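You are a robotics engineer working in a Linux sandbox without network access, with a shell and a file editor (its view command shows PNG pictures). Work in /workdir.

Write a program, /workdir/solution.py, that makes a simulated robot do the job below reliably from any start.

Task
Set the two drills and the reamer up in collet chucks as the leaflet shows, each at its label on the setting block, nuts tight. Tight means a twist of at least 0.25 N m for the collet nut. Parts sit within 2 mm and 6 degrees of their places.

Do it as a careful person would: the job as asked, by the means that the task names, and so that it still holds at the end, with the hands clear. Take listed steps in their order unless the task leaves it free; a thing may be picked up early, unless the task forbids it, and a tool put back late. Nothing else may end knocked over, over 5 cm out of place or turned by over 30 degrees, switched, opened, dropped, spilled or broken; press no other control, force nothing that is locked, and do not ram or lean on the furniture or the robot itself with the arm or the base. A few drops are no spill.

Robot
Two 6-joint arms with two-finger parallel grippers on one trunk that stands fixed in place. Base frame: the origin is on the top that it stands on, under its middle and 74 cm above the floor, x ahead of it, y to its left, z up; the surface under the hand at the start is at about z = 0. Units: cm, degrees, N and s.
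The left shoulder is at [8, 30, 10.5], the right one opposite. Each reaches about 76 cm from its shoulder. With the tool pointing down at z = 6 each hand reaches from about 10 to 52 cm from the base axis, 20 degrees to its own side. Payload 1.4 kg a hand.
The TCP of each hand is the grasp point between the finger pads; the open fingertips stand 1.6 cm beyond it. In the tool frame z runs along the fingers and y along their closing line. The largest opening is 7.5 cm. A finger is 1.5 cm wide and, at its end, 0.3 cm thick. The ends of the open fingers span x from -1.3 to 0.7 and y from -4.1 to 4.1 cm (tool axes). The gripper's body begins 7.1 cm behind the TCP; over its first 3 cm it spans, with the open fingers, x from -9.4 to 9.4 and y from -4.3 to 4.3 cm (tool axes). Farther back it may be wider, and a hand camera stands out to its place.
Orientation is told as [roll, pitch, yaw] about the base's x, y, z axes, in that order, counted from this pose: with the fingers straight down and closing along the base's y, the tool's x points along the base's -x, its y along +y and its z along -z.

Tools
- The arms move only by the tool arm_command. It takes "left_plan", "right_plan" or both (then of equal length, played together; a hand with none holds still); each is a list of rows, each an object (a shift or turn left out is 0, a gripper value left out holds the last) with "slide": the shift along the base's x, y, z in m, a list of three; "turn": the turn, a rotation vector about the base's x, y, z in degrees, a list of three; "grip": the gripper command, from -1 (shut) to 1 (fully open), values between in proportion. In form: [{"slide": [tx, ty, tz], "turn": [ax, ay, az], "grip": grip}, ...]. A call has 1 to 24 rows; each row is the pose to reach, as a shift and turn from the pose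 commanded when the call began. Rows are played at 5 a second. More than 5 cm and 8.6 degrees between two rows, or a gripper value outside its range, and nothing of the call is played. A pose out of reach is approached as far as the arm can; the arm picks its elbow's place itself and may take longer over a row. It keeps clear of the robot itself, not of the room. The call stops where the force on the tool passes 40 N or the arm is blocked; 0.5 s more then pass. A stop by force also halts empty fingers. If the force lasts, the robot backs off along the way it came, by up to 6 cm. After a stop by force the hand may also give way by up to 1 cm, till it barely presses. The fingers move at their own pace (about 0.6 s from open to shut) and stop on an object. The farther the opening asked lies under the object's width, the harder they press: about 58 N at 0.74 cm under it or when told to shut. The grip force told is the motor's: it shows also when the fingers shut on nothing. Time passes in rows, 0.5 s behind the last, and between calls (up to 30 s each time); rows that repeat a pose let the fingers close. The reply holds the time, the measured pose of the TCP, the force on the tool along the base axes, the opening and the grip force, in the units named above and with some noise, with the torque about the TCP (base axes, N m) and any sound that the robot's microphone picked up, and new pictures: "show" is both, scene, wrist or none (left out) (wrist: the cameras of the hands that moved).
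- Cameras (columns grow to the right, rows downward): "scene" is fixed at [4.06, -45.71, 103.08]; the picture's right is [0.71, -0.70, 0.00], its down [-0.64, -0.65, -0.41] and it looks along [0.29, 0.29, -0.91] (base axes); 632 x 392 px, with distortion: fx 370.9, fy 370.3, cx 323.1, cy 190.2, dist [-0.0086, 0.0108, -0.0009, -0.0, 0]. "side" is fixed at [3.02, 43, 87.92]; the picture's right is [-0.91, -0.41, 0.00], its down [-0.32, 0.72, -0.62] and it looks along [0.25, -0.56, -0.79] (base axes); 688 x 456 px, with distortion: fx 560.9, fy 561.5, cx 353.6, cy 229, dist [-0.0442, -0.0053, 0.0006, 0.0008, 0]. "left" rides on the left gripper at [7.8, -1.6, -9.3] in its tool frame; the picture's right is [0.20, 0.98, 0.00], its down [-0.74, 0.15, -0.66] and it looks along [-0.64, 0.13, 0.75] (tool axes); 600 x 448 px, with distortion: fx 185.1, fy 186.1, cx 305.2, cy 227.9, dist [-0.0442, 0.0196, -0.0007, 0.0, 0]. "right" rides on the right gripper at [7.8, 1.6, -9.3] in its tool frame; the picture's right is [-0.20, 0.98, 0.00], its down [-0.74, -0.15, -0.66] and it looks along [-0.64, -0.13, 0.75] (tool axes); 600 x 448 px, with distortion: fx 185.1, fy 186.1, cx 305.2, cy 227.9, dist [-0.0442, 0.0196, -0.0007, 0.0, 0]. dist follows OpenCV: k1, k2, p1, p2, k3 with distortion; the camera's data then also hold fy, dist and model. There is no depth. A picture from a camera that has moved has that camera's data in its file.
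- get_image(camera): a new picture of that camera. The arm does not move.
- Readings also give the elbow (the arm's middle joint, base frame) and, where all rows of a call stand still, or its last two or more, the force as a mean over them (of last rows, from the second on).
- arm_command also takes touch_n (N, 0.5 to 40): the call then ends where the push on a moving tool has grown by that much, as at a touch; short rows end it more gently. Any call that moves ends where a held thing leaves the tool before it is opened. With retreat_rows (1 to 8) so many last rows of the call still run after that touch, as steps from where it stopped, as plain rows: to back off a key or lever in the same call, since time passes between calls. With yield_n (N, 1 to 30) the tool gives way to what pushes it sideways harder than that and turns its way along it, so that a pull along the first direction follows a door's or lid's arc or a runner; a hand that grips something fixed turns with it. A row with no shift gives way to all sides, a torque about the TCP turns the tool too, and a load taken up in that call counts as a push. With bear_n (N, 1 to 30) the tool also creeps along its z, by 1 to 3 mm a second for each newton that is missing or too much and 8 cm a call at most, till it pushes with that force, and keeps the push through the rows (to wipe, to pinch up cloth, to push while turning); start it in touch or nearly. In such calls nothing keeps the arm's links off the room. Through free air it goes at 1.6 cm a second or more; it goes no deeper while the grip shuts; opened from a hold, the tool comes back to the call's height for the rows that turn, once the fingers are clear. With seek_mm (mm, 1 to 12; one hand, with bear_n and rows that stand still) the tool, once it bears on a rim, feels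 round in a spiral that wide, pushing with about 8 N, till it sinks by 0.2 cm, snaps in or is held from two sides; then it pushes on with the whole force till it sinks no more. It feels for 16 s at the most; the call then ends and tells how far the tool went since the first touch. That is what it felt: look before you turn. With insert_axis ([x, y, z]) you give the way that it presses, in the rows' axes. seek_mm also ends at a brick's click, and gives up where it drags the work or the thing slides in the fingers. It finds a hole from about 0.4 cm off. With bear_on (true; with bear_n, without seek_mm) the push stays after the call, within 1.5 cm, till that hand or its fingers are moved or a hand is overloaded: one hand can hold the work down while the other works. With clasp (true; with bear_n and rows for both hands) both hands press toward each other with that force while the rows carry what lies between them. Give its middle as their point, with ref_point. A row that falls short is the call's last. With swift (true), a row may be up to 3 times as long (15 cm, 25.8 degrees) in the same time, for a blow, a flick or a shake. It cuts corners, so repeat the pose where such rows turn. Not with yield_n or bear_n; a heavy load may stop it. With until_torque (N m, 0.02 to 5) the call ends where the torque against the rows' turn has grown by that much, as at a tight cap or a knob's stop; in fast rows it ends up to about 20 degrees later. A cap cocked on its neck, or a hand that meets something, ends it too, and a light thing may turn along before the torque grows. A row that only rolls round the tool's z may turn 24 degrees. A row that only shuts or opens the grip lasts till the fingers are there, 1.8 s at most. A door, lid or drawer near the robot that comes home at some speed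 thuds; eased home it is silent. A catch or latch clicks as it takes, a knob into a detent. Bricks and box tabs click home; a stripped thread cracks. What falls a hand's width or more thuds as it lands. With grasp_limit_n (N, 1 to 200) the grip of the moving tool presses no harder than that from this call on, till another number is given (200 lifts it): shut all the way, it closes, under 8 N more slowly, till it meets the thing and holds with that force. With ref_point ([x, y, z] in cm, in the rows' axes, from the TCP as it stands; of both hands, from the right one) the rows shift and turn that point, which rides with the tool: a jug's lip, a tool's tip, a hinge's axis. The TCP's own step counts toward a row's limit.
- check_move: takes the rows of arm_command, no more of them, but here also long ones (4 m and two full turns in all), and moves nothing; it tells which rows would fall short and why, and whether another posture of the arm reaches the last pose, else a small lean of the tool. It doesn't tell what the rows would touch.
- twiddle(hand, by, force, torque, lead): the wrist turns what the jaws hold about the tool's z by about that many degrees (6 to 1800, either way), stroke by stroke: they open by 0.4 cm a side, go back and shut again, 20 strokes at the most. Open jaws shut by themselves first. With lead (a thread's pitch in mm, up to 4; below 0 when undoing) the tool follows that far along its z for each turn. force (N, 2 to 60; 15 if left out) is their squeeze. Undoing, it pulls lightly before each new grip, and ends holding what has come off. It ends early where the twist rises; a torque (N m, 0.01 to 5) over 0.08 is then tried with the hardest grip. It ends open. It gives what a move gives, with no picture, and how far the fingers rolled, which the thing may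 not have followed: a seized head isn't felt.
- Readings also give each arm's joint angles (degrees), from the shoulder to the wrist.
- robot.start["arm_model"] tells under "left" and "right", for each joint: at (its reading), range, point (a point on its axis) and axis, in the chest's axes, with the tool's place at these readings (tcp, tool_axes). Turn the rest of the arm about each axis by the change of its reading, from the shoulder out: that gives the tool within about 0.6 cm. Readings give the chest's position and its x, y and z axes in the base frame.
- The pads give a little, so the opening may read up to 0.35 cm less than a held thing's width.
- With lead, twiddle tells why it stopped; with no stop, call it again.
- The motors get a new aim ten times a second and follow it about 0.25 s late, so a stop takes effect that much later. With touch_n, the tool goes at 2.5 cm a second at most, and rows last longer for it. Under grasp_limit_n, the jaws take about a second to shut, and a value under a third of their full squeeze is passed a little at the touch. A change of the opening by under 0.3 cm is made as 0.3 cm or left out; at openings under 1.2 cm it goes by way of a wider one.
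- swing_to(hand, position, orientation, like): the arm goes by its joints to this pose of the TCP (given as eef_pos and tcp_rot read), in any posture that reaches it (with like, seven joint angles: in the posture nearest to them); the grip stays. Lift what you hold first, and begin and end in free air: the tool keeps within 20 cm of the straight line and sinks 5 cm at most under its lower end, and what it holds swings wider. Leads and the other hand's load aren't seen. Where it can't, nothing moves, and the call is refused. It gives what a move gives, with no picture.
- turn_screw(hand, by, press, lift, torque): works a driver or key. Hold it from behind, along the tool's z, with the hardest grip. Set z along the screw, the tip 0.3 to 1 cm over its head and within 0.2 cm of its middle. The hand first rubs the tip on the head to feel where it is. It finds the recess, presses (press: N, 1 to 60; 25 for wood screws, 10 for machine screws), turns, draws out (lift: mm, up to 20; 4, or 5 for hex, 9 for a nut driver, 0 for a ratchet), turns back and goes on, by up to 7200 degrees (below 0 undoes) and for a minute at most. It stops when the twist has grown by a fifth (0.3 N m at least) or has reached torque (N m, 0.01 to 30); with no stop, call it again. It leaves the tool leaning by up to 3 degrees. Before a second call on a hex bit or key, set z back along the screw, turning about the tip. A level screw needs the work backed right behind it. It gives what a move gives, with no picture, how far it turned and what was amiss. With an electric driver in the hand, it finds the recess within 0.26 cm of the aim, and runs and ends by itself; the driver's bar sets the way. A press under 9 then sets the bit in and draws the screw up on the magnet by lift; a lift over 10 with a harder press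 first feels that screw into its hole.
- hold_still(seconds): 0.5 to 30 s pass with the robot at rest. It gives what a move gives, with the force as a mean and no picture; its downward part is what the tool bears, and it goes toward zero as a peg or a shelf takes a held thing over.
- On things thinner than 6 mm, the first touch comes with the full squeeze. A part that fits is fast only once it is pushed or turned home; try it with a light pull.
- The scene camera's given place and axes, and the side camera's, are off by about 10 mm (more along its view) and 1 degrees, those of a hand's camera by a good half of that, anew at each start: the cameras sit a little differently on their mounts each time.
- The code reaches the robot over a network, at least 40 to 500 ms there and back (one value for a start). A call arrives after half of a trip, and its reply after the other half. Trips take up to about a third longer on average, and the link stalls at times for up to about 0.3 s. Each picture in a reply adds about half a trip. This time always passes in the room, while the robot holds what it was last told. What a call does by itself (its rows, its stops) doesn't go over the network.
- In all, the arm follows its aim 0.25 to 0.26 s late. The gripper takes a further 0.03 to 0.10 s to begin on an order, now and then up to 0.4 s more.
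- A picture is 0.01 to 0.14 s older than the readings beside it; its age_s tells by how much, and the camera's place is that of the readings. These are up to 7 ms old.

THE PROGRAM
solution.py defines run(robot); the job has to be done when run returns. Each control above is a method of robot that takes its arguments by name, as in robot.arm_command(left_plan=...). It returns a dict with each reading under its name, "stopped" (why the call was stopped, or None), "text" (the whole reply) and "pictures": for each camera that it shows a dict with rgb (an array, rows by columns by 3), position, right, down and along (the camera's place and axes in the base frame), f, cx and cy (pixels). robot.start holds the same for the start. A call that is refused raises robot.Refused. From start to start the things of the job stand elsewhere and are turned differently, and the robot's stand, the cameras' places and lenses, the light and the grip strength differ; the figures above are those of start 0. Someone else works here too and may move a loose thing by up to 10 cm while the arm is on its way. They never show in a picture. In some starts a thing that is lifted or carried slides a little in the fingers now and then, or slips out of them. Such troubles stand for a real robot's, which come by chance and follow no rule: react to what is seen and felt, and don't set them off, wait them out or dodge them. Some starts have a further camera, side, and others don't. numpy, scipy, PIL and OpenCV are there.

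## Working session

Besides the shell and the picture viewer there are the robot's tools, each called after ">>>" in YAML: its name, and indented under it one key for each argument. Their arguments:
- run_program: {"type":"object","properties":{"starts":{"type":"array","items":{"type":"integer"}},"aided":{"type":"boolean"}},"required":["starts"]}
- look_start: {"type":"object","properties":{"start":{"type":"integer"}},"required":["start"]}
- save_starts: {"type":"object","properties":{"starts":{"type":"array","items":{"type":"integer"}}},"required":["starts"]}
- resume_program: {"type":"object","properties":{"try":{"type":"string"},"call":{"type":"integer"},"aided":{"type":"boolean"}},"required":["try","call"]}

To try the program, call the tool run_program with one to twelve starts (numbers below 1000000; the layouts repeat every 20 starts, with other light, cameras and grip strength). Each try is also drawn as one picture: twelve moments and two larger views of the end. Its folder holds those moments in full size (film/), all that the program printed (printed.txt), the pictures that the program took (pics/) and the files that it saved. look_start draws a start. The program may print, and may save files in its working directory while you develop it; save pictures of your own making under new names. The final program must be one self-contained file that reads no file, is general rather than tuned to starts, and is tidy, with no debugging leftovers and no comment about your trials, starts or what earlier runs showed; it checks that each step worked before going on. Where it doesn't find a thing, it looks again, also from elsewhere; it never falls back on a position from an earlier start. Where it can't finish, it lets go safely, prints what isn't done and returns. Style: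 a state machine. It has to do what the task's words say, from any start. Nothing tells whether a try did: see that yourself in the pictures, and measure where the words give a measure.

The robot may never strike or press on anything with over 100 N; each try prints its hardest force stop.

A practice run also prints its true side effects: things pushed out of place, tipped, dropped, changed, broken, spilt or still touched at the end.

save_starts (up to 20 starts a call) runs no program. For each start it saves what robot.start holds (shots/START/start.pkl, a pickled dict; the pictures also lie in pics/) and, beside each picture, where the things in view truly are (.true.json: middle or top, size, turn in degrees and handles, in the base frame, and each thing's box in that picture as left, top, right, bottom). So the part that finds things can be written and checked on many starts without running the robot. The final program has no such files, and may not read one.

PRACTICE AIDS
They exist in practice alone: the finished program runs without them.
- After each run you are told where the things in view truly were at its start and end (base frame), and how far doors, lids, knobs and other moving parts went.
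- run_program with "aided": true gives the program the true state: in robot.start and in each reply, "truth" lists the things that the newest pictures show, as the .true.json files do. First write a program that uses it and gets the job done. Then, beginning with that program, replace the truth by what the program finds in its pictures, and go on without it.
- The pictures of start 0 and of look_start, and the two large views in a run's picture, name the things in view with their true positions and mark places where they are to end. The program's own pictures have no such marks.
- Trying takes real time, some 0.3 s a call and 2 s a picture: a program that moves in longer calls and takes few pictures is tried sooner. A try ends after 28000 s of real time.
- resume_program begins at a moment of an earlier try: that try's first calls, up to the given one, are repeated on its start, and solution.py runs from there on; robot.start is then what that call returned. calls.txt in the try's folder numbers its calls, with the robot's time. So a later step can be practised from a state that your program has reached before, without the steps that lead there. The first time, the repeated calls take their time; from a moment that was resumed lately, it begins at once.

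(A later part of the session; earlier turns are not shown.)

```bash
cd /workdir; cat src/30_vision.py src/40_belief.py src/45_search.py
```

```text
# ---------------------------------------------------------------- pictures

def grid(xs, ys, step, z=0.0):
    return np.stack(np.meshgrid(np.arange(xs[0], xs[1] + 1e-6, step), np.arange(ys[0], ys[1] + 1e-6, step), [z]), -1).reshape(-1, 3)


class View:
    """One picture with its lens; the colours are scaled by those of the bench top."""
    BENCH = vec(78, 95, 115)

    def __init__(self, camera, picture, posture):
        self.camera, self.posture = camera, posture
        self.size = vec(*np.shape(picture['rgb'])[1::-1])
        self.focal = vec(picture['f'], picture.get('fy', picture['f']))
        self.middle = vec(picture['cx'], picture['cy'])
        self.dist = np.array(picture.get('dist', np.zeros(5)), float)
        self.image = np.asarray(picture['rgb'], np.float32)
        self.image *= (self.BENCH / self.bench_colour()).astype(np.float32)
        self.blurs = {0: self.image}

    def bench_colour(self):
        """The bluest wide patch of the bench in view; failing that, what this camera saw before."""
        points = self.camera.pose.local(grid((0, 56), (-66, 50), 1.0))
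        colours = sample(self.image, self.pixels(points[self.frames(points)])) + 1
        if len(colours) > 300:
            blueness = np.log(colours[:, 2] / colours[:, 0])
            top = np.percentile(blueness, 85)
            if self.camera.bench is None or top > np.log(self.camera.bench[2] / self.camera.bench[0]) - 0.1:
                self.camera.bench = np.median(colours[np.abs(blueness - top + 0.03) < 0.08], 0)
        return self.BENCH if self.camera.bench is None else self.camera.bench

    def tint_maps(self, shaded):
        """How well each pixel passes for each tint, from -1 to 1; where shaded, dark means darker."""
        red, green, blue = np.log((self.blurred(0.6) + 4) / (self.BENCH + 4).astype(np.float32)).transpose(2, 0, 1)
        light, warm = (red + green + blue) / 3, red - blue
        black, neutral = np.tanh((-0.9 - light) / 0.15), np.tanh((warm - 0.13) / 0.06)
        solid = np.maximum(np.tanh((np.abs(warm) - 0.15) / 0.06), black)
        dark = np.maximum(black, np.minimum(neutral, np.tanh((-0.3 * shaded - light) / (0.2 + 0.15 * shaded))))
        return np.stack([-solid, solid, solid, np.minimum(neutral, np.tanh((light - 0.05) / 0.15)), dark,
                         np.tanh((red - green - 0.3 * (green - blue) - 0.35) / 0.08), np.tanh((-warm - 0.13) / 0.06),
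                         np.tanh((green - blue - 0.47) / 0.1)])

    def blurred(self, sigma):
        if sigma not in self.blurs:
            self.blurs[sigma] = cv2.GaussianBlur(self.image, (0, 0), sigma)
        return self.blurs[sigma]

    def pixels(self, points):
        """Where points given in the camera's frame appear."""
        depth = np.maximum(points[..., 2], 0.01)
        x, y = np.clip(points[..., 0] / depth, -4, 4), np.clip(points[..., 1] / depth, -4, 4)
        k1, k2, p1, p2, k3 = self.dist
        r = x * x + y * y
        bent = np.minimum(r, 4.5)
        scale = 1 + bent * (k1 + bent * (k2 + bent * k3))
        return np.stack([x * scale + 2 * p1 * x * y + p2 * (r + 2 * x * x),
                         y * scale + p1 * (r + 2 * y * y) + 2 * p2 * x * y], -1) * self.focal + self.middle

    def frames(self, points, border=4):
        """Which points given in the camera's frame fall inside the picture."""
        uv = self.pixels(points)
        ahead = (points[..., 2] > 2) & (np.abs(points[..., :2]).max(-1) < 2 * points[..., 2])
        return ahead & (uv > border).all(-1) & (uv < self.size - 1 - border).all(-1)

    def rays(self, uv):
        matrix = np.array([[self.focal[0], 0, self.middle[0]], [0, self.focal[1], self.middle[1]], [0, 0, 1]])
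        flat = cv2.undistortPointsIter(np.asarray(uv, float).reshape(-1, 1, 2), matrix, self.dist,
                                       None, None, (3, 30, 1e-5))[:, 0]
        return np.c_[flat, np.ones(len(flat))]


def sample(image, uv):
    """The image's values at any array of pixel places."""
    flat = np.asarray(uv, np.float32).reshape(-1, 2)
    grid = np.resize(flat, (len(flat) // 1024 + 1, 1024, 2))
    values = cv2.remap(image, grid, None, cv2.INTER_LINEAR, borderMode=cv2.BORDER_REPLICATE)
    return values.reshape(-1, *image.shape[2:])[:len(flat)].reshape(uv.shape[:-1] + image.shape[2:])


def contrast(step, change):
    """How well colour steps across edges agree with the expected change."""
    signed = np.maximum(np.einsum('...c,...c', step, change), 0)
    return np.where(change.any(-1), signed, np.sqrt(np.einsum('...c,...c', step, step)))


@dataclass
class Fit:
    """A shape laid over a picture."""
    pose: Pose                 # of the shape, in the camera's frame
    offset: np.ndarray         # from the expected pose, in units of its uncertainty
    information: np.ndarray    # what the edges tell about that offset
    support: float             # the share of its outline that lies on edges
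    length: float              # of the outline in view, in pixels


def merit(fit):
    return fit.support - 0.004 * fit.offset @ fit.offset if fit else 0.0


class Aligner:
    """Fits a shape's outline to a picture, starting from an uncertain pose."""
    SWELL = 0.35

    def __init__(self, view, shape, pose, spread, hidden):
        self.view, self.shape, self.pose, self.spread, self.hidden = view, shape, pose, spread, hidden

    def placed(self, offset):
        return self.pose.nudged(self.spread @ offset)

    def seen_edges(self, pose):
        edges = self.shape.outline(pose.local(np.zeros(3)))
        edges = edges[self.view.frames(pose @ edges[:, :3])]
        return edges[~self.hidden(pose, edges[:, :3])] if len(edges) else edges

    def project(self, pose, edges):
        """Pixels, outward normals, pixels per cm along the edge, and pixel motion per offset."""
        steps = np.concatenate([np.zeros((1, len(edges), 3)), edges[None, :, 3:6],
                                np.broadcast_to(np.eye(3)[:, None], (3, len(edges), 3))])
        uv = self.view.pixels(pose @ (edges[:, :3] + 0.01 * steps))
        along, slide = (uv[1] - uv[0]) * 100, (uv[2:] - uv[0]).transpose(1, 2, 0) * 100
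        scale = np.linalg.norm(along, axis=1) + 1e-9
        normals = np.c_[-along[:, 1], along[:, 0]] / scale[:, None]
        motion = np.concatenate([slide, np.cross(edges[:, None, :3], slide)], 2) @ self.spread
        return uv[0], normals, scale, motion

    def search(self, edges, doubt, keep):
        """The most promising offsets, by sampling from coarse to fine."""
        edges = edges[::len(edges) // 130 + 1]
        uv, normals, _, motion = self.project(self.pose, edges)
        across = np.einsum('nk,nkj->nj', normals, motion)
        rng = np.random.default_rng(0)
        offsets = rng.standard_normal((int(np.clip(30 * doubt ** 2, 200, 2500)), 6)) * 1.3
        offsets[0] = 0
        for blur in [b for b in (3, 2) if doubt > 2 * b] + [1.2, 1.2]:
            places = uv + np.einsum('nkj,sj->snk', motion, offsets)
            image = self.view.blurred(blur)
            step = contrast(sample(image, places + normals * blur) - sample(image, places - normals * blur),
                            edges[:, 6:])
            score = (step / (step + 10)).mean(1) - 0.003 * (offsets ** 2).sum(1)
            best = []
            for i in np.argsort(-score)[:300]:
                if all(np.abs(across @ (offsets[i] - other)).mean() > 0.6 * blur for other in best):
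                    best.append(offsets[i])
                    if len(best) == 10:
                        break
            local = np.linalg.cholesky(np.linalg.inv(np.eye(6) + across.T @ across / len(uv) / (0.5 * blur) ** 2))
            offsets = np.vstack([best, np.repeat(best, 50, 0) + rng.standard_normal((50 * len(best), 6)) @ local.T])
        return best[:keep]

    def nearest_edges(self, uv, normals, change, sigma):
        """For each point the distance to the likeliest edge along its normal, and that edge's weight."""
        reach = int(max(5 * sigma, 5)) + 2
        steps = np.arange(-reach, reach + 1) * 0.5
        places = uv[:, None] + steps[:, None] * normals[:, None]
        along = (normals[:, ::-1] * (1, -1))[:, None]
        profile = sample(self.view.image, np.stack([places - along, places, places + along])).mean(0)
        slope = contrast(profile[:, 2:] - profile[:, :-2], change[:, None])
        before, peak, after, steps = slope[:, :-2], slope[:, 1:-1], slope[:, 2:], steps[2:-2]
        score = ((peak >= before) & (peak > after)) * peak / (peak + 12) * np.exp(-0.5 * (steps / sigma) ** 2)
        at = np.arange(len(uv)), score.argmax(1)
        before, peak, after = before[at], peak[at], after[at]
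        distance = steps[at[1]] + np.clip(0.25 * (before - after) / np.minimum(before - 2 * peak + after, -1e-6), -1, 1)
        return distance, (score[at] > 0) * peak ** 2 / (peak ** 2 + 40)

    def refine(self, offset, sigmas):
        """Pull the outline onto the edges. It may also swell as a whole, since blur shifts them."""
        edges = self.seen_edges(self.placed(offset))
        if len(edges) < 8:
            return None
        state = np.r_[offset, 0]
        for sigma in sigmas:
            pose = self.placed(state[:6])
            uv, normals, _, motion = self.project(pose, edges)
            pixels_per_cm = np.median(self.view.focal[0] / (pose @ edges[:, :3])[:, 2])
            sigma = np.hypot(sigma, 0.05 * pixels_per_cm)
            distance, weight = self.nearest_edges(uv + normals * state[6] * self.SWELL, normals, edges[:, 6:], sigma)
            gaps = np.linalg.norm(np.diff(uv, axis=0), axis=1)
            span = np.minimum(np.minimum(np.r_[gaps, 6], np.r_[6, gaps]), 6) + 0.01
            weight = weight / (1 + (distance / (0.7 * sigma)) ** 2) ** 2
            trust = weight * span / max(12, span.sum() / 40) / 0.25 ** 2
            across = np.c_[np.einsum('nk,nkj->nj', normals, motion), np.full(len(uv), self.SWELL)]
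            told = across.T @ (across * trust[:, None])
            state = state + np.linalg.solve(told + np.eye(7), across.T @ (trust * distance) - state)
        information = told[:6, :6] - np.outer(told[6, :6], told[6, :6]) / (told[6, 6] + 1)
        return Fit(self.placed(state[:6]), state[:6], information, (weight @ span) / span.sum(), span.sum())

    def run(self, tries=3):
        edges = self.seen_edges(self.pose)
        if len(edges) < 8:
            return None
        _, normals, _, motion = self.project(self.pose, edges)
        doubt = np.sqrt((np.einsum('nk,nkj->nj', normals, motion) ** 2).sum(1).mean())
        starts = self.search(edges, doubt, tries) if doubt > 1.0 else [np.zeros(6)]
        fits = [self.refine(start, (2, 1.5, 1.2, 1, 1)) for start in starts]
        return max(filter(None, fits), key=merit, default=None)


# ---------------------------------------------------------------- what is believed about the cell

def spread_of(shift, turn):
    """Standard deviations of a pose: cm and degrees, one number or three each."""
    return np.r_[np.broadcast_to(shift, 3), np.broadcast_to(turn, 3) * DEG]


def doubt(shape, R, shift, turn, spin=0.0, pivot=None):
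    """The spread of a shape's pose: along and about its carrier's axes, and about its own axis."""
    turns = np.c_[R.T * turn, Z * spin] * DEG
    turns[2] *= not shape.round
    return np.block([[R.T * shift, skew(shape.centre if pivot is None else pivot) @ turns], [np.zeros((3, 3)), turns]])


class Filter:
    """One Kalman filter over the errors of the arms, the cameras and every thing's pose."""

    def __init__(self):
        self.covariance = np.zeros((0, 0))
        self.members = []

    def enrol(self, member, deviations):
        start = len(self.covariance)
        member.slot = slice(start, start + len(deviations))
        self.covariance = np.pad(self.covariance, (0, len(deviations)))
        self.members.append(member)
        self.reset(member.slot, deviations)

    def reset(self, slot, deviations, kept=0.0):
        self.covariance[slot] *= kept
        self.covariance[:, slot] *= kept
        self.loosen(slot, np.asarray(deviations) * np.sqrt(1 - kept * kept))

    def loosen(self, slot, deviations):
        deviations = np.diag(deviations) if np.ndim(deviations) == 1 else deviations
        self.covariance[slot, slot] += deviations @ deviations.T

    def blank(self):
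        return np.zeros((6, len(self.covariance)))

    def spread(self, jacobian):
        return np.linalg.cholesky(jacobian @ self.covariance @ jacobian.T + np.diag([1e-6] * 3 + [1e-8] * 3))

    def absorb(self, jacobian, spread, fit):
        gain = np.linalg.solve(spread, jacobian @ self.covariance).T
        self.covariance -= gain @ (np.eye(6) - np.linalg.inv(np.eye(6) + fit.information)) @ gain.T
        self.correct(gain @ fit.offset)

    def observe(self, row, surprise, deviation):
        """Take in one measured number, which depends on the errors as the row tells."""
        gain = self.covariance @ row / (row @ self.covariance @ row + deviation ** 2)
        self.covariance -= np.outer(gain, row @ self.covariance)
        self.correct(gain * surprise)

    def correct(self, correction):
        for member in self.members:
            member.correct(correction[member.slot])


class Thing:
    """A rigid thing, placed in the base frame or carried by an arm."""

    def __init__(self, kalman, name, shape, placement, deviations, carrier=None):
        self.kalman, self.name, self.shape = kalman, name, shape
        self.placement, self.carrier = placement, carrier
        kalman.enrol(self, deviations)

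    @property
    def pose(self):
        return self.carrier.pose @ self.placement if self.carrier else self.placement

    @property
    def centre(self):
        return self.pose @ self.shape.centre

    def put(self, placement, deviations, carrier=None):
        self.placement, self.carrier = placement, carrier
        self.kalman.reset(self.slot, deviations)

    def correct(self, twist):
        self.placement = self.placement.nudged(twist)

    def jacobian(self):
        matrix = self.carrier.jacobian() if self.carrier else self.kalman.blank()
        matrix[:, self.slot] = self.pose.twists()
        return matrix


class Camera(Thing):
    def __init__(self, kalman, name, placement, deviations, carrier=None):
        super().__init__(kalman, name, None, placement, deviations, carrier)
        self.bench = None


class Linkage:
    """Where a hand truly is, given its joint readings: a shifted foot, offsets, sag and play."""
    SAG = vec(0, 0.3, 0, -0.35, -0.3, -0.08)
    SAG_FREE = vec(0, 0, 100, 70, 90, 0)
    PLAY = vec(0.13, 0.1, 0.1, 0.14, 0.14, 0.16)

    def __init__(self, kalman, side):
        self.kalman, self.side = kalman, side
        self.errors = np.r_[np.zeros(12), self.SAG, np.zeros(6)]
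        self.q = self.pose = None
        kalman.enrol(self, np.r_[spread_of((0.7, 0.5, 0.25), (0.4, 0.7, 0.3)),
                                 0.7, 0.7, 0.7, 1.6, 1.6, 1.6, np.full(6, 0.15), self.PLAY])

    def solve(self, q):
        e = self.errors
        tool, places, axes = chain(self.side, q + e[6:12] + e[12:18] * (q - self.SAG_FREE) * DEG + e[18:])
        base = Pose(foot(self.side) + e[:3], rotation(e[3:6])) @ Pose(-foot(self.side))
        return base @ tool, base @ places, axes @ base.R.T

    def move_to(self, q, play=None):
        if self.q is not None and np.abs(q - self.q).max() > 0.05:
            kept = 0.8 * np.exp(-np.abs(q - self.q).max() / 20)
            self.errors[18:] *= kept
            self.kalman.reset(slice(self.slot.stop - 6, self.slot.stop), self.PLAY, kept)
        if play is not None:
            self.errors[18:] = play
        self.q = q
        self.correct(0)

    def correct(self, step):
        self.errors += step
        self.pose, self.places, self.axes = self.solve(self.q)

    def jacobian(self):
        joints = np.vstack([np.cross(self.places, self.axes).T, self.axes.T]) * DEG
        matrix = self.kalman.blank()
        matrix[:, self.slot] = np.hstack([Pose(foot(self.side)).twists(), joints,
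                                          joints * (self.q - self.SAG_FREE) * DEG, joints])
        return matrix

    def joints_for(self, tool):
        """The joint readings at which the hand truly has this pose, or None."""
        e = self.errors
        base = Pose(foot(self.side) + e[:3], rotation(e[3:6])) @ Pose(-foot(self.side))
        q = joints_for(self.side, base.inverse @ tool)
        if q is None:
            return None
        return q - e[6:12] - e[12:18] * (q - e[6:12] - self.SAG_FREE) * DEG - e[18:]


# ---------------------------------------------------------------- searching pictures for things

@dataclass
class Rest:
    """A way of lying on the bench, and a spot on the thing that gives it away."""
    pose: Pose
    yaws: range
    anchor: np.ndarray
    tint: int
    spot: float
    most: int


ON_SIDE = about(X, 90)
RESTS = {BLOCK: [Rest(Pose(), range(0, 360, 4), vec(-3.02, -3.94, BLOCK_TOP), BLUE, 0.35, 30)],
         CHUCK_STAND: [Rest(Pose(), range(0, 180, 9), vec(0, 0, 4.6), LIGHT, 2.8, 500)],
         TOOL_STAND: [Rest(Pose(), range(0, 360, 12), vec(0, 0, 2.5), LIGHT, 4.0, 400)],
         LEAFLET: [Rest(Pose(), range(-150, -20, 6), vec(0, -8.2, 3), LIGHT, 1.0, 900)],
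         NUT: [Rest(Pose(), range(1), vec(0, 0, 2.4), DARK, 1.4, 1000),
               Rest(Pose(2.03 * Z, ON_SIDE), range(0, 360, 30), vec(0, 0, 1.2), DARK, 0.9, 300),
               Rest(Pose(2.35 * Z, about(X, 180)), range(1), vec(0, 0, 0), DARK, 1.7, 300)],
         CHUCK: [Rest(Pose(0.3 * Z), range(0, 180, 60), vec(0, 0, 5), DARK, 1.9, 500),
                 Rest(Pose(2.3 * Z, ON_SIDE), range(0, 360, 24), vec(0, 0, 4.8), DARK, 1.0, 400),
                 Rest(Pose(0.85 * Z, about(X, 70)), range(0, 360, 24), vec(0, 0, 4.8), DARK, 1.0, 150),
                 Rest(Pose(9 * Z, about(X, 180)), range(0, 180, 60), vec(0, 0, 4), DARK, 1.7, 200)]}
RESTS.update({collet: [Rest(Pose(0.1 * Z), range(1), vec(0, 0, 3.5), colour, 0.8, 200),
                       Rest(Pose(0.87 * Z, about(X, 81.5)), range(0, 360, 20), vec(0, 0, 3.0), colour, 0.4, 60),
                       Rest(Pose(3.5 * Z, about(X, 180)), range(1), vec(0, 0, 2.9), colour, 1.0, 100)]
              for collet, colour in zip(COLLETS, COLOURS)})
RESTS.update({tool: [Rest(Pose(radius * Z, ON_SIDE), range(0, 180, 6), vec(0, 0, 5), tint, 0.15, 400)]
              for tool, radius, tint in zip(TOOLS, TOOL_RADII, (YELLOW, DARK, SOLID))})


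class Sight:
    """A picture prepared for searching: known things and the arms tell nothing, stands are background."""

    def __init__(self, cell, view, but=()):
        self.view, self.pose = view, view.camera.pose
        self.stands = [thing for thing in cell.things if thing.shape in (CHUCK_STAND, TOOL_STAND) and thing not in but]
        width, height = view.size.astype(int)
        uv = grid((1.5, width), (1.5, height), 4)[:, :2]
        rays = view.rays(uv) @ self.pose.R.T
        ends = self.pose.p + rays * (self.pose.p[2] / np.maximum(-rays[:, 2], 0.1))[:, None]

        def mask(ignored, grow):
            small = cell.hidden(view.camera, ends, ignored).reshape(len(np.unique(uv[:, 1])), -1)
            return cv2.dilate(cv2.resize(small.astype(np.float32), (width, height)), np.ones((grow, grow)))

        on_stand = mask([thing for thing in cell.things if thing not in self.stands], 3)
        maps = view.tint_maps(on_stand)
        told = np.repeat(1 - mask([*but, *self.stands], 5)[None], len(maps), 0)
        told[:, [0, -1]] = told[:, :, [0, -1]] = 0
        maps[CLEAR] += on_stand * (-maps[DARK] - maps[CLEAR])
        told[[SOLID, SHINY, LIGHT]] *= 1 - on_stand
        self.atlas = (np.stack([maps * told, told], -1) * 127 + 127.5).astype(np.uint8).reshape(-1, width, 2)

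    def shows(self, points):
        shown = self.view.frames(self.pose.local(points), -40)
        for stand in self.stands:
            for solid in stand.shape.solids:
                shown &= ~solid.hides(stand.pose.local(self.pose.p), stand.pose.local(points), -0.3)
        return shown

    def read(self, places, offsets, tints):
        """Agreement with the tints, and how much is told, at the offsets from each place."""
        points = self.pose.local(places).astype(np.float32)[:, None] + (offsets @ self.pose.R).astype(np.float32)
        uv = np.clip(self.view.pixels(points), 0, self.view.size - 1)
        uv[..., 1] += tints * self.view.size[1]
        sharpness = np.minimum(self.view.focal[0] / np.linalg.norm(places - self.pose.p, axis=1) / 6, 1)
        return (sample(self.atlas, uv) / np.float32(127) - 1) * sharpness[:, None, None]


def likeness(sights, shape, R, places):
    """From -1 to 1: how well a shape, turned by R, fits the pictures at each of the places."""
    tints = shape.skin[:, 6]
    shine = np.where(tints == SHINY, np.clip(2 * shape.skin[:, 3:6] @ R[2], 0, 1), 1)
    groups = np.c_[tints != CLEAR, tints == CLEAR, tints == RESTS[shape][0].tint] * shine[:, None]
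    sums = np.zeros((len(places), 2, 3))
    for sight in sights:
        near = sight.shows(places + R @ shape.centre)
        if near.any():
            ways = (sight.pose.p - places[near]) @ R - shape.centre
            weight = shape.shown[(ways @ SIGHT_LINES.T).argmax(1)]
            values = sight.read(places[near], shape.skin[:, :3] @ R.T, tints) * weight[..., None]
            sums[near] += values.transpose(0, 2, 1) @ groups / (weight @ groups + 0.1)[:, None]
    body, around, telltale = (sums[:, 0] / (sums[:, 1] + 0.25)).T
    return body - 0.4 * np.maximum(body - around, 0) - 0.6 * np.maximum(body - telltale, 0)


def patches(sights, places, radius, tint):
    """From -1 to 1: how well a level ring at each of the places shows one tint."""
    sums = np.zeros((len(places), 2))
    for sight in sights:
        near = sight.shows(places)
        if near.any():
            sums[near] += sight.read(places[near], ring(radius, 0, 8)[:, :3], np.full(8, tint)).mean(1)
    return sums[:, 0] / (sums[:, 1] + 0.25)


def polish(sights, shape, pose, turn):
    """Climb to the best place and heading nearby."""
    for scale in (0.6, 0.3, 0.15):
        shifts, best = grid((-1, 1), (-1, 1), 1) * scale, (-2, pose)
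        for degrees in (0, -turn * scale, turn * scale) if turn else (0,):
            turned = pose.turned(about(Z, degrees), pose @ shape.centre)
            scores = likeness(sights, shape, turned.R, turned.p + shifts)
            if scores.max() > best[0]:
                best = scores.max(), turned.shifted(shifts[scores.argmax()])
        score, pose = best
    return score, pose


def search(sights, shape, places, count=1):
    """The likeliest poses of a shape resting at any of the places on the bench, with their scores."""
    found = []
    for rest in RESTS[shape]:
        anchors = places + Z * (rest.pose @ rest.anchor)[2]
        scores = patches(sights, anchors, rest.spot, rest.tint)
        anchors, scores = anchors[scores > -0.5], scores[scores > -0.5]
        if not len(anchors):
            continue
        if shape.reach < 8:
            scores -= np.maximum(patches(sights, anchors, 4.5, rest.tint) + 0.3, 0)
        anchors = anchors[np.argsort(-scores)[:rest.most]]
        turns = [about(Z, yaw) @ rest.pose.R for yaw in rest.yaws]
        scores = np.array([likeness(sights, shape, R, anchors - R @ rest.anchor) for R in turns])
        best, scores = scores.argmax(0), scores.max(0)
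        for _ in range(2 * count + 2):
            i = scores.argmax()
            if scores[i] < 0.05:
                break
            pose = Pose(anchors[i] - turns[best[i]] @ rest.anchor, turns[best[i]])
            found.append(polish(sights, shape, pose, rest.yaws.step if len(turns) > 1 else 0))
            scores[np.linalg.norm(anchors - anchors[i], axis=1) < 0.3 * shape.reach + 0.8] = -1
    chosen = []
    for score, pose in sorted(found, key=lambda item: -item[0]):
        if all(norm((pose @ shape.centre - other @ shape.centre)[:2]) > 3.9 for _, other in chosen):
            chosen.append((score, pose))
    return chosen[:count]
```

```bash
cd /workdir; cat src/50_cell.py src/60_paths.py src/70_chart.py
```

```text
# ---------------------------------------------------------------- the robot in its cell

class Setback(Exception):
    """A step did not go as it should."""


def camera_pose(picture):
    axes = np.array([picture['right'], picture['down'], picture['along']], float).T
    left, _, right = np.linalg.svd(axes)
    return Pose(picture['position'], left @ right)


def link_balls(tool, places):
    """Centres of balls that cover an arm's links, from the shoulder to the gripper's body."""
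    stops = [*places[1:5], tool @ vec(-4.4, 0, -11)]
    return np.vstack([np.linspace(a, b, n, endpoint=False) for a, b, n in zip(stops, stops[1:], (7, 7, 2, 2))])


def near_rays(eye, points, centres, radius):
    """Which lines of sight pass within a radius of any of the centres."""
    sights, centres = points - eye, np.atleast_2d(centres) - eye
    lengths = (sights ** 2).sum(1)[:, None]
    dots = sights @ centres.T
    share = np.clip(dots / lengths, 0, 1)
    return ((centres ** 2).sum(1) - 2 * share * dots + share ** 2 * lengths < radius ** 2).any(1)


class Arm:
    """One arm: its readings, where its hand truly is, and its commands in true poses."""
    LINK_RADIUS = 4.6

    def __init__(self, cell, name):
        self.cell, self.name, self.side = cell, name, SIDES[name]
        self.linkage = Linkage(cell.kalman, self.side)
        self.hand = Thing(cell.kalman, 'hand', HandShape(self.side), Pose(), np.zeros(6), self.linkage)
        self.read(cell.robot.start)
        mount = self.reading.inverse @ camera_pose(cell.robot.start['pictures'][name])
        self.camera = Camera(cell.kalman, name, mount, spread_of((0.45, 0.45, 0.6), 0.45), self.linkage)
        self.aim, self.held = self.reading, None

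    @property
    def pose(self):
        return self.linkage.pose

    @property
    def width(self):
        return self.hand.shape.width

    @property
    def balls(self):
        return link_balls(self.pose, self.linkage.places)

    def read(self, reply):
        roll, pitch, yaw = reply[self.name + '_tcp_rot']
        self.reading = Pose(reply[self.name + '_eef_pos'], about(Z, yaw) @ about(Y, pitch) @ about(X, roll) @ DOWN)
        self.hand.shape.width = reply[self.name + '_width']
        self.force = np.array(reply.get(self.name + '_mean force', reply[self.name + '_contact_force']), float)
        self.torque = np.array(reply[self.name + '_wrist_torque'], float)
        q = joints_for(self.side, self.reading)
        self.linkage.move_to(np.delete(reply[self.name + '_joint angles'], 2) if q is None else q)

    def play(self, postures, opening=None, gain=1.0, show='none', **options):
        """Run through joint postures, one a row, making up for this share of the arm's present lag."""
        aims = [chain(self.side, q)[0] for q in postures]
        while aims:
            base, rows = self.aim.toward(self.reading, gain), []
            count = int(max(np.divide(base.gap(aims[0]), (4.5, 8)))) + 1
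            aims = [base.toward(aims[0], (i + 1) / count) for i in range(count)] + aims[1:]
            while aims and len(rows) < 24:
                self.aim = aims.pop(0)
                rows.append({'slide': ((self.aim.p - base.p) / 100).tolist(),
                             'turn': (rotation_vector(self.aim.R @ base.R.T) / DEG).tolist()})
                if opening is not None:
                    rows[-1]['grip'] = float(np.clip(opening / 3.75 - 1, -1, 1))
            reply = self.cell.take(self.cell.robot.arm_command(
                **{self.name + '_plan': rows}, show='none' if aims else show, **options))
            if reply['stopped']:
                self.aim, aims = self.reading, []
        if self.held and not self.held.hold.fits(self.width):
            raise Setback(f'the {self.held.name} has slipped out of the fingers')
        return reply

    def postures(self, poses):
        postures = [self.linkage.joints_for(pose) for pose in poses]
        if any(slack(q) < -1 for q in postures):
            raise Setback(f'the {self.name} arm cannot reach along its way')
        return postures

    def glide(self, goal, step=2.5, rests=2, **options):
        """Go straight to a pose."""
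        distance, degrees = self.pose.gap(goal)
        count = int(max(distance / step, degrees / 6)) + 1
        poses = [self.pose.toward(goal, (i + 1) / count) for i in range(count)]
        return self.play(self.postures(poses + [goal] * rests), **options)

    def grip(self, opening, **options):
        return self.play([self.linkage.q] * 3, opening, **options)


class Cell:
    """The robot, the things around it, and all that is known about where they are."""

    def __init__(self, robot):
        self.robot, self.kalman, self.things = robot, Filter(), []
        self.arms = [Arm(self, name) for name in SIDES]
        self.left, self.right = self.arms
        self.cameras = {arm.name: arm.camera for arm in self.arms}
        for name, picture in robot.start['pictures'].items():
            if name not in self.cameras:
                self.cameras[name] = Camera(self.kalman, name, camera_pose(picture), spread_of((0.9, 0.9, 1.3), 0.7))
        self.add('stand', ROBOT_STAND, Pose(), np.zeros(6))
        self.views = {}
        self.take(robot.start)

    def take(self, reply):
        for arm in self.arms:
            if arm.name + '_eef_pos' in reply:
                arm.read(reply)
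        self.views = {name: View(self.cameras[name], picture, self.posture)
                      for name, picture in (reply.get('pictures') or {}).items()}
        return reply

    def picture(self, name):
        if name not in self.views:
            self.take(self.robot.get_image(camera=name))
        return self.views[name]

    @property
    def posture(self):
        return [(arm.linkage.q, arm.linkage.errors[18:].copy(), arm.width) for arm in self.arms]

    def recall(self, views):
        """Go through earlier pictures, each with the arms as they stood for it."""
        now = self.posture
        for view in [*views, None]:
            for arm, (q, play, width) in zip(self.arms, view.posture if view else now):
                arm.linkage.move_to(q, play)
                arm.hand.shape.width = width
            if view:
                yield view

    def add(self, name, shape, pose, deviations):
        self.things.append(Thing(self.kalman, name, shape, pose, deviations))
        return self.things[-1]

    def hidden(self, camera, points, but=()):
        """Which points of the base frame the camera cannot see for hands, arms and things."""
        eye, hidden = camera.pose.p, np.zeros(len(points), bool)
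        for arm in self.arms:
            own = camera is arm.camera
            if not own:
                hidden |= near_rays(eye, points, [*arm.balls, arm.camera.pose.p], Arm.LINK_RADIUS + 1)
            near = near_rays(eye, points, arm.pose @ vec(-4, 0, -8), 15)
            if arm.hand not in but and near.any():
                hidden[near] |= arm.hand.shape.hides(arm.pose.local(eye), arm.pose.local(points[near]),
                                                     0.12 if own else 1.5)
        return hidden | self.behind_things(eye, points, but)

    def behind_things(self, eye, points, but=()):
        hidden = np.zeros(len(points), bool)
        for thing in self.things:
            if thing not in but:
                pose = thing.pose
                near = near_rays(eye, points, pose @ thing.shape.centre, thing.shape.reach)
                for solid in thing.shape.solids if near.any() else ():
                    hidden[near] |= solid.hides(pose.local(eye), pose.local(points[near]), -0.03)
        return hidden

    def align(self, view, thing):
        """Lay a thing's outline over a picture. Gives the fit and the means to accept it."""
        camera = view.camera
        jacobian = np.linalg.solve(thing.pose.twists(), thing.jacobian() - camera.jacobian())
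        spread = self.kalman.spread(jacobian)

        def hidden(pose, points):
            covered = self.hidden(camera, camera.pose @ pose @ points, [thing])
            for solid in thing.shape.solids:
                covered |= solid.hides(pose.local(np.zeros(3)), points, -0.07)
            return covered

        fit = Aligner(view, thing.shape, camera.pose.inverse @ thing.pose, spread, hidden).run()
        return fit, lambda: self.kalman.absorb(jacobian, spread, fit)

    def measure(self, view, thing, least=0.5):
        """Improve the belief by a thing's look in a picture; None if it is not seen there."""
        fit, accept = self.align(view, thing)
        if fit is None or fit.support < least or fit.length < 25:
            return None
        accept()
        return fit

    def track(self, view, thing, leeway, least, spins=(0,)):
        """Measure a thing that may have moved by about the leeway and turned by one of the spins."""
        steady = thing.placement, self.kalman.covariance.copy()
        options = [(max(merit(self.align(view, thing)[0]) + 0.08, least), *steady)]
        self.kalman.loosen(thing.slot, leeway)
        for spin in spins:
            thing.placement = steady[0] @ Pose(R=about(Z, spin))
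            options.append((merit(self.align(view, thing)[0]), thing.placement, self.kalman.covariance))
        _, thing.placement, self.kalman.covariance = max(options, key=lambda option: option[0])
        return self.measure(view, thing, least)


# ---------------------------------------------------------------- moving without touching

def facing_out(side, heading, radius, height, tilt=0.0, roll=0.0):
    """A tool pose at a bearing and distance from an arm's foot, leaning outward by so much."""
    R = about(Z, heading)
    return Pose(foot(side) + R @ vec(radius, 0, height), R @ about(Y, -tilt) @ about(Z, roll) @ DOWN)


class Room:
    """What one arm has to keep clear of, as a cloud of points."""

    def __init__(self, arm, but=(), alone=False):
        self.arm, self.load = arm, arm.held
        other, = (each for each in arm.cell.arms if each is not arm)
        clouds = [thing.pose @ thing.shape.cloud for thing in arm.cell.things
                  if thing not in but and thing is not arm.held]
        balls = np.vstack([other.balls, other.pose @ other.hand.shape.BALLS])[:0 if alone else None]
        self.points = np.vstack([balls, *clouds])
        self.radii = np.where(np.arange(len(self.points)) < len(balls), Arm.LINK_RADIUS + 2, 0)
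        self.tree = cKDTree(self.points)

    def hand_gap(self, tool, width):
        """Least distance from the gripper to anything; the fingertips may come closer to the bench."""
        shape = self.arm.hand.shape
        near = self.tree.query_ball_point(tool @ vec(-1, 0, -8), 17)
        gaps = shape.gaps(tool.local(self.points[near]), width) - self.radii[near]
        tips, rest = (tool.p[2] + (corners @ tool.R[2]).min() for corners in shape.extremes(width))
        return min(gaps.min(initial=5), 3 * tips, rest)

    def load_gap(self, shape, pose):
        near = self.tree.query_ball_point(pose @ shape.centre, shape.reach + 4)
        points = pose.local(self.points[near])
        gaps = np.min([solid.distance(points) for solid in shape.solids], 0) - self.radii[near]
        return min(gaps.min(initial=5), (shape.corners @ pose.R[2]).min() + pose.p[2])

    def link_gap(self, tool, places):
        balls = link_balls(tool, places)[5:]
        distance, nearest = self.tree.query(balls)
        return min((distance - self.radii[nearest]).min(), balls[:, 2].min()) - Arm.LINK_RADIUS + 1

    def own_gap(self, tool, places, width):
        """Least distance from the gripper to its own arm's foot and upper arm."""
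        corners = tool @ np.vstack(self.arm.hand.shape.extremes(width))
        return min(off_line(corners, places[0], places[0] + 8 * Z) - 6.2, off_line(corners, *places[1:3]) - 3.8)

    def gap(self, q, width):
        tool, places, _ = self.arm.linkage.solve(q)
        load = self.load_gap(self.load.shape, tool @ self.load.placement) if self.load else 5
        return min(self.hand_gap(tool, width), self.link_gap(tool, places), self.own_gap(tool, places, width), load)

    def sweep(self, a, b):
        """Postures from one to another, a row apart."""
        poses = [chain(self.arm.side, a + (b - a) * share)[0] for share in np.linspace(0, 1, 7)]
        gaps = np.array([p.gap(q) for p, q in zip(poses, poses[1:])]).max(0) * 6
        count = int(max(gaps[0] / 3.6, gaps[1] / 7.0, np.abs(b - a).max() / 9)) + 1
        return [a + (b - a) * (i + 1) / count for i in range(count)]

    def route(self, goal, width, growth):
        """Postures that lead to a goal, with room that grows so fast away from both ends; or None."""
        start, rng = self.arm.linkage.q, np.random.default_rng(1)
        ends = [(chain(self.arm.side, q)[0], self.gap(q, width)) for q in (start, goal)]
        known = {}

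        def roomy(q):
            tool = chain(self.arm.side, q)[0]
            need = min(2.2, *(gap - 0.25 + growth * max(tool.gap(end) @ vec(1, 0.15) - 3, 0) for end, gap in ends))
            return slack(q) > -1 and self.gap(q, width) >= need

        def free(a, b):
            key = (*a, *b)
            if key not in known:
                rows = np.array([a, *self.sweep(a, b)])
                known[key] = all(map(roomy, rows[1:])) and all(map(roomy, (rows[1:] + rows[:-1]) / 2))
            return known[key]

        def raised(q):
            tool = chain(self.arm.side, q)[0]
            backed = [joints_for(self.arm.side, tool.shifted(way * 4)) for way in (Z, -tool.axis)]
            return [q] + [np.clip(q + vec(0, -lift, 0, 0, 0, 0), JOINT_MIN + 3, None) for lift in (7, 15, 28)] + \
                [each for each in backed if slack(each) > 0] + [vec(q[0], -25, 100, 70, 90, q[5])]

        ways = [[start, a, b, goal] for a in raised(start) for b in raised(goal)]
        ways.sort(key=lambda way: sum(np.linalg.norm((a - b) * (1, 1.5, 1, 0.5, 0.4, 0.3)) for a, b in zip(way, way[1:])))
        for _ in range(60):
            a, b = (raised(q)[rng.integers(4)] + rng.normal(0, 1, 6) * (10, 8, 10, 10, 15, 25) for q in (start, goal))
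            ways.append([start, a, vec(a[0], -25, 100, 70, 90, a[5]), vec(b[0], -25, 100, 70, 90, b[5]), b, goal])
        for way in ways:
            legs = [(a, b) for a, b in zip(way, way[1:]) if np.abs(a - b).max() > 1e-6]
            if all(slack(q) > -1 for q in way[1:]) and all(free(a, b) for a, b in legs):
                return [q for a, b in legs for q in self.sweep(a, b)] or [goal]
        return None


def travel(arm, goal, opening=None, **options):
    """Take the hand through free air to a pose."""
    q = arm.linkage.joints_for(goal)
    routes = (Room(arm).route(q, max(arm.width, opening or 0), growth) for growth in (0.2, 0.05) if slack(q) > -1)
    rows = next(filter(None, routes), None)
    if rows is None:
        raise Setback(f'no free way for the {arm.name} arm')
    before = [arm.linkage.q, *rows][-2]
    reply = arm.play([*rows[:-1], before + (q - before) * 0.7, q, q], opening, **options)
    if reply['stopped']:
        raise Setback(f'the {arm.name} arm was stopped on its way: {reply["stopped"]}')


def park(arm):
    goal = facing_out(arm.side, arm.side * 70, 19, 19, 8)
    if arm.pose.gap(goal)[0] > 3:
        travel(arm, goal, 7.5)


# ---------------------------------------------------------------- keeping track of things

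class Part(Thing):
    """A chuck, collet, tool or nut."""

    def __init__(self, kalman, kind):
        super().__init__(kalman, kind.name, kind.shape, Pose(), np.zeros(6))
        self.kind = kind
        self.hold = None       # how the fingers have it
        self.station = None    # the label at which it has been set in
        self.tight = False

    @property
    def spins(self):
        """The turns about its axis that a picture from afar does not tell apart."""
        return range(0, 180, 26) if self.shape is CHUCK else (0,)


@dataclass
class Seat:
    """Where a part is to be set down: in the block, in a chuck, or for a while on the bench."""
    placement: Pose
    entry: float = 0.5
    spins: range = range(0, 360, 15)
    carrier: Thing = None
    station: int = None

    def pose(self, spin=0, lift=0.0):
        pose = self.carrier.pose @ self.placement if self.carrier else self.placement
        return Pose(pose.p + Z * lift, pose.R @ about(Z, spin))


class Chart:
    """The block, the stands and the parts, as far as they have been found."""

    def __init__(self, cell):
        self.cell = cell
        self.fixed = {}
        self.parts = [Part(cell.kalman, kind) for step in STEPS for kind in step]

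    @property
    def block(self):
        return self.fixed.get(BLOCK)

    @property
    def loose(self):
        return [part for part in self.parts if part.station is None and part in self.cell.things]

    @property
    def missing(self):
        return [part for part in self.parts if part not in self.cell.things]

    def stack(self, station):
        """The parts set in at a label, from the chuck upward."""
        return [part for part in self.parts if part.station == station and station is not None]

    def seats(self, kind):
        """The empty seats that are ready for a part of this kind."""
        seats = []
        for station in range(3):
            stack = self.stack(station)
            if self.block and len(stack) < len(STEPS) and STEPS[len(stack)][station] is kind:
                socket = Pose(((station - 1) * SOCKET_PITCH, 0, BLOCK_TOP - SHANK))
                seats.append(Seat(Pose(Z * kind.seat), kind.entry, carrier=stack[0], station=station) if stack else
                             Seat(socket, kind.entry, range(0, 360, 180), self.block, station))
        return sorted(seats, key=lambda seat: seat.pose().p[1])

    def holes(self, shape):
        """Where a part of this shape may stand in a stand."""
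        stand = self.fixed.get(CHUCK_STAND if shape is CHUCK else TOOL_STAND)
        holes = CHUCK_HOLES if shape is CHUCK else TOOL_HOLES if shape in TOOLS else COLLET_HOLES
        return [stand.pose @ hole for hole in holes] if stand and shape is not NUT else []

    def ground(self, points):
        """The height of whatever stands on the bench at these points."""
        heights = np.zeros(len(points))
        for thing in self.cell.things:
            for solid in thing.shape.solids if thing.shape is not LEAFLET else ():
                heights = np.maximum(heights, Solid(thing.pose @ solid.corners).tops(points * (1, 1, 0)))
        return heights

    def admit(self, part, pose):
        """Enter a part at a found pose; an upright one stands in a hole or on the bench."""
        hole = next((hole for hole in self.holes(part.shape) if norm((hole - pose.p)[:2]) < 1.6), None)
        if pose.axis[2] > 0.99 and (hole is not None or pose.p[2] < 0.5):
            tilt = 2 if part.shape is CHUCK or part.shape in TOOLS else 0.2
            part.put(Pose(pose.p * (1, 1, 0) if hole is None else hole, pose.R),
                     doubt(part.shape, pose.R, (0.5, 0.5, 0.03), (tilt, tilt, 0), 12))
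        else:
            flat = abs((pose @ part.shape.corners)[:, 2].min()) < 0.25 and any(
                abs(pose.axis[2] - rest.pose.axis[2]) < 0.03 for rest in RESTS[part.shape])
            rise, tilt = (0.12, 2) if flat else (0.4, 8)
            part.put(pose, doubt(part.shape, pose.R, (0.5, 0.5, rise), (tilt, tilt, 8), 12))
        if part not in self.cell.things:
            self.cell.things.append(part)

    def settle(self, part, seat):
        """Enter a part as standing in a seat."""
        pose = Pose(seat.pose().p, turning(part.pose.axis, seat.pose().axis) @ part.pose.R)
        placement = seat.carrier.pose.inverse @ pose
        part.put(placement, doubt(part.shape, placement.R, (0.08, 0.08, 0.03), 0.5, 2), seat.carrier)
        part.station = seat.station

    def forget(self, thing):
        if thing in self.cell.things:
            self.cell.things.remove(thing)
        if thing in self.parts:
            thing.put(thing.pose, np.zeros(6))
            thing.station, thing.tight = None, False
        else:
            del self.fixed[thing.shape]

    def bearings(self, view):
        """Correct the camera's place by the fingers and by the large things in its picture."""
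        for arm in self.cell.arms:
            if view.camera is arm.camera:
                self.cell.measure(view, arm.hand, 0.55)
        for thing in sorted(self.fixed.values(), key=lambda thing: norm(thing.centre - view.camera.pose.p)):
            if thing.shape is not LEAFLET:
                self.cell.measure(view, thing, 0.55)
        view.posture = self.cell.posture
        return view

    def look(self, arm):
        return self.bearings(self.cell.picture(arm.name))

    def resemblance(self, view, part):
        """How well the colours in a picture agree with a part being where it is believed to be."""
        return likeness([Sight(self.cell, view, [part])], part.shape, part.pose.R, part.pose.p[None])[0]

    def recognise(self, view, part):
        """Whether a close picture shows a loose part at about its place, which it then corrects."""
        leeway = doubt(part.shape, part.pose.R, (0.8, 0.8, 0.05), (2, 2, 6), 8)
        fit = self.cell.track(view, part, leeway, 0.3, part.spins)
        return bool(fit) and fit.support + self.resemblance(view, part) > (0.4 if part.shape in TOOLS else 0.7)
```

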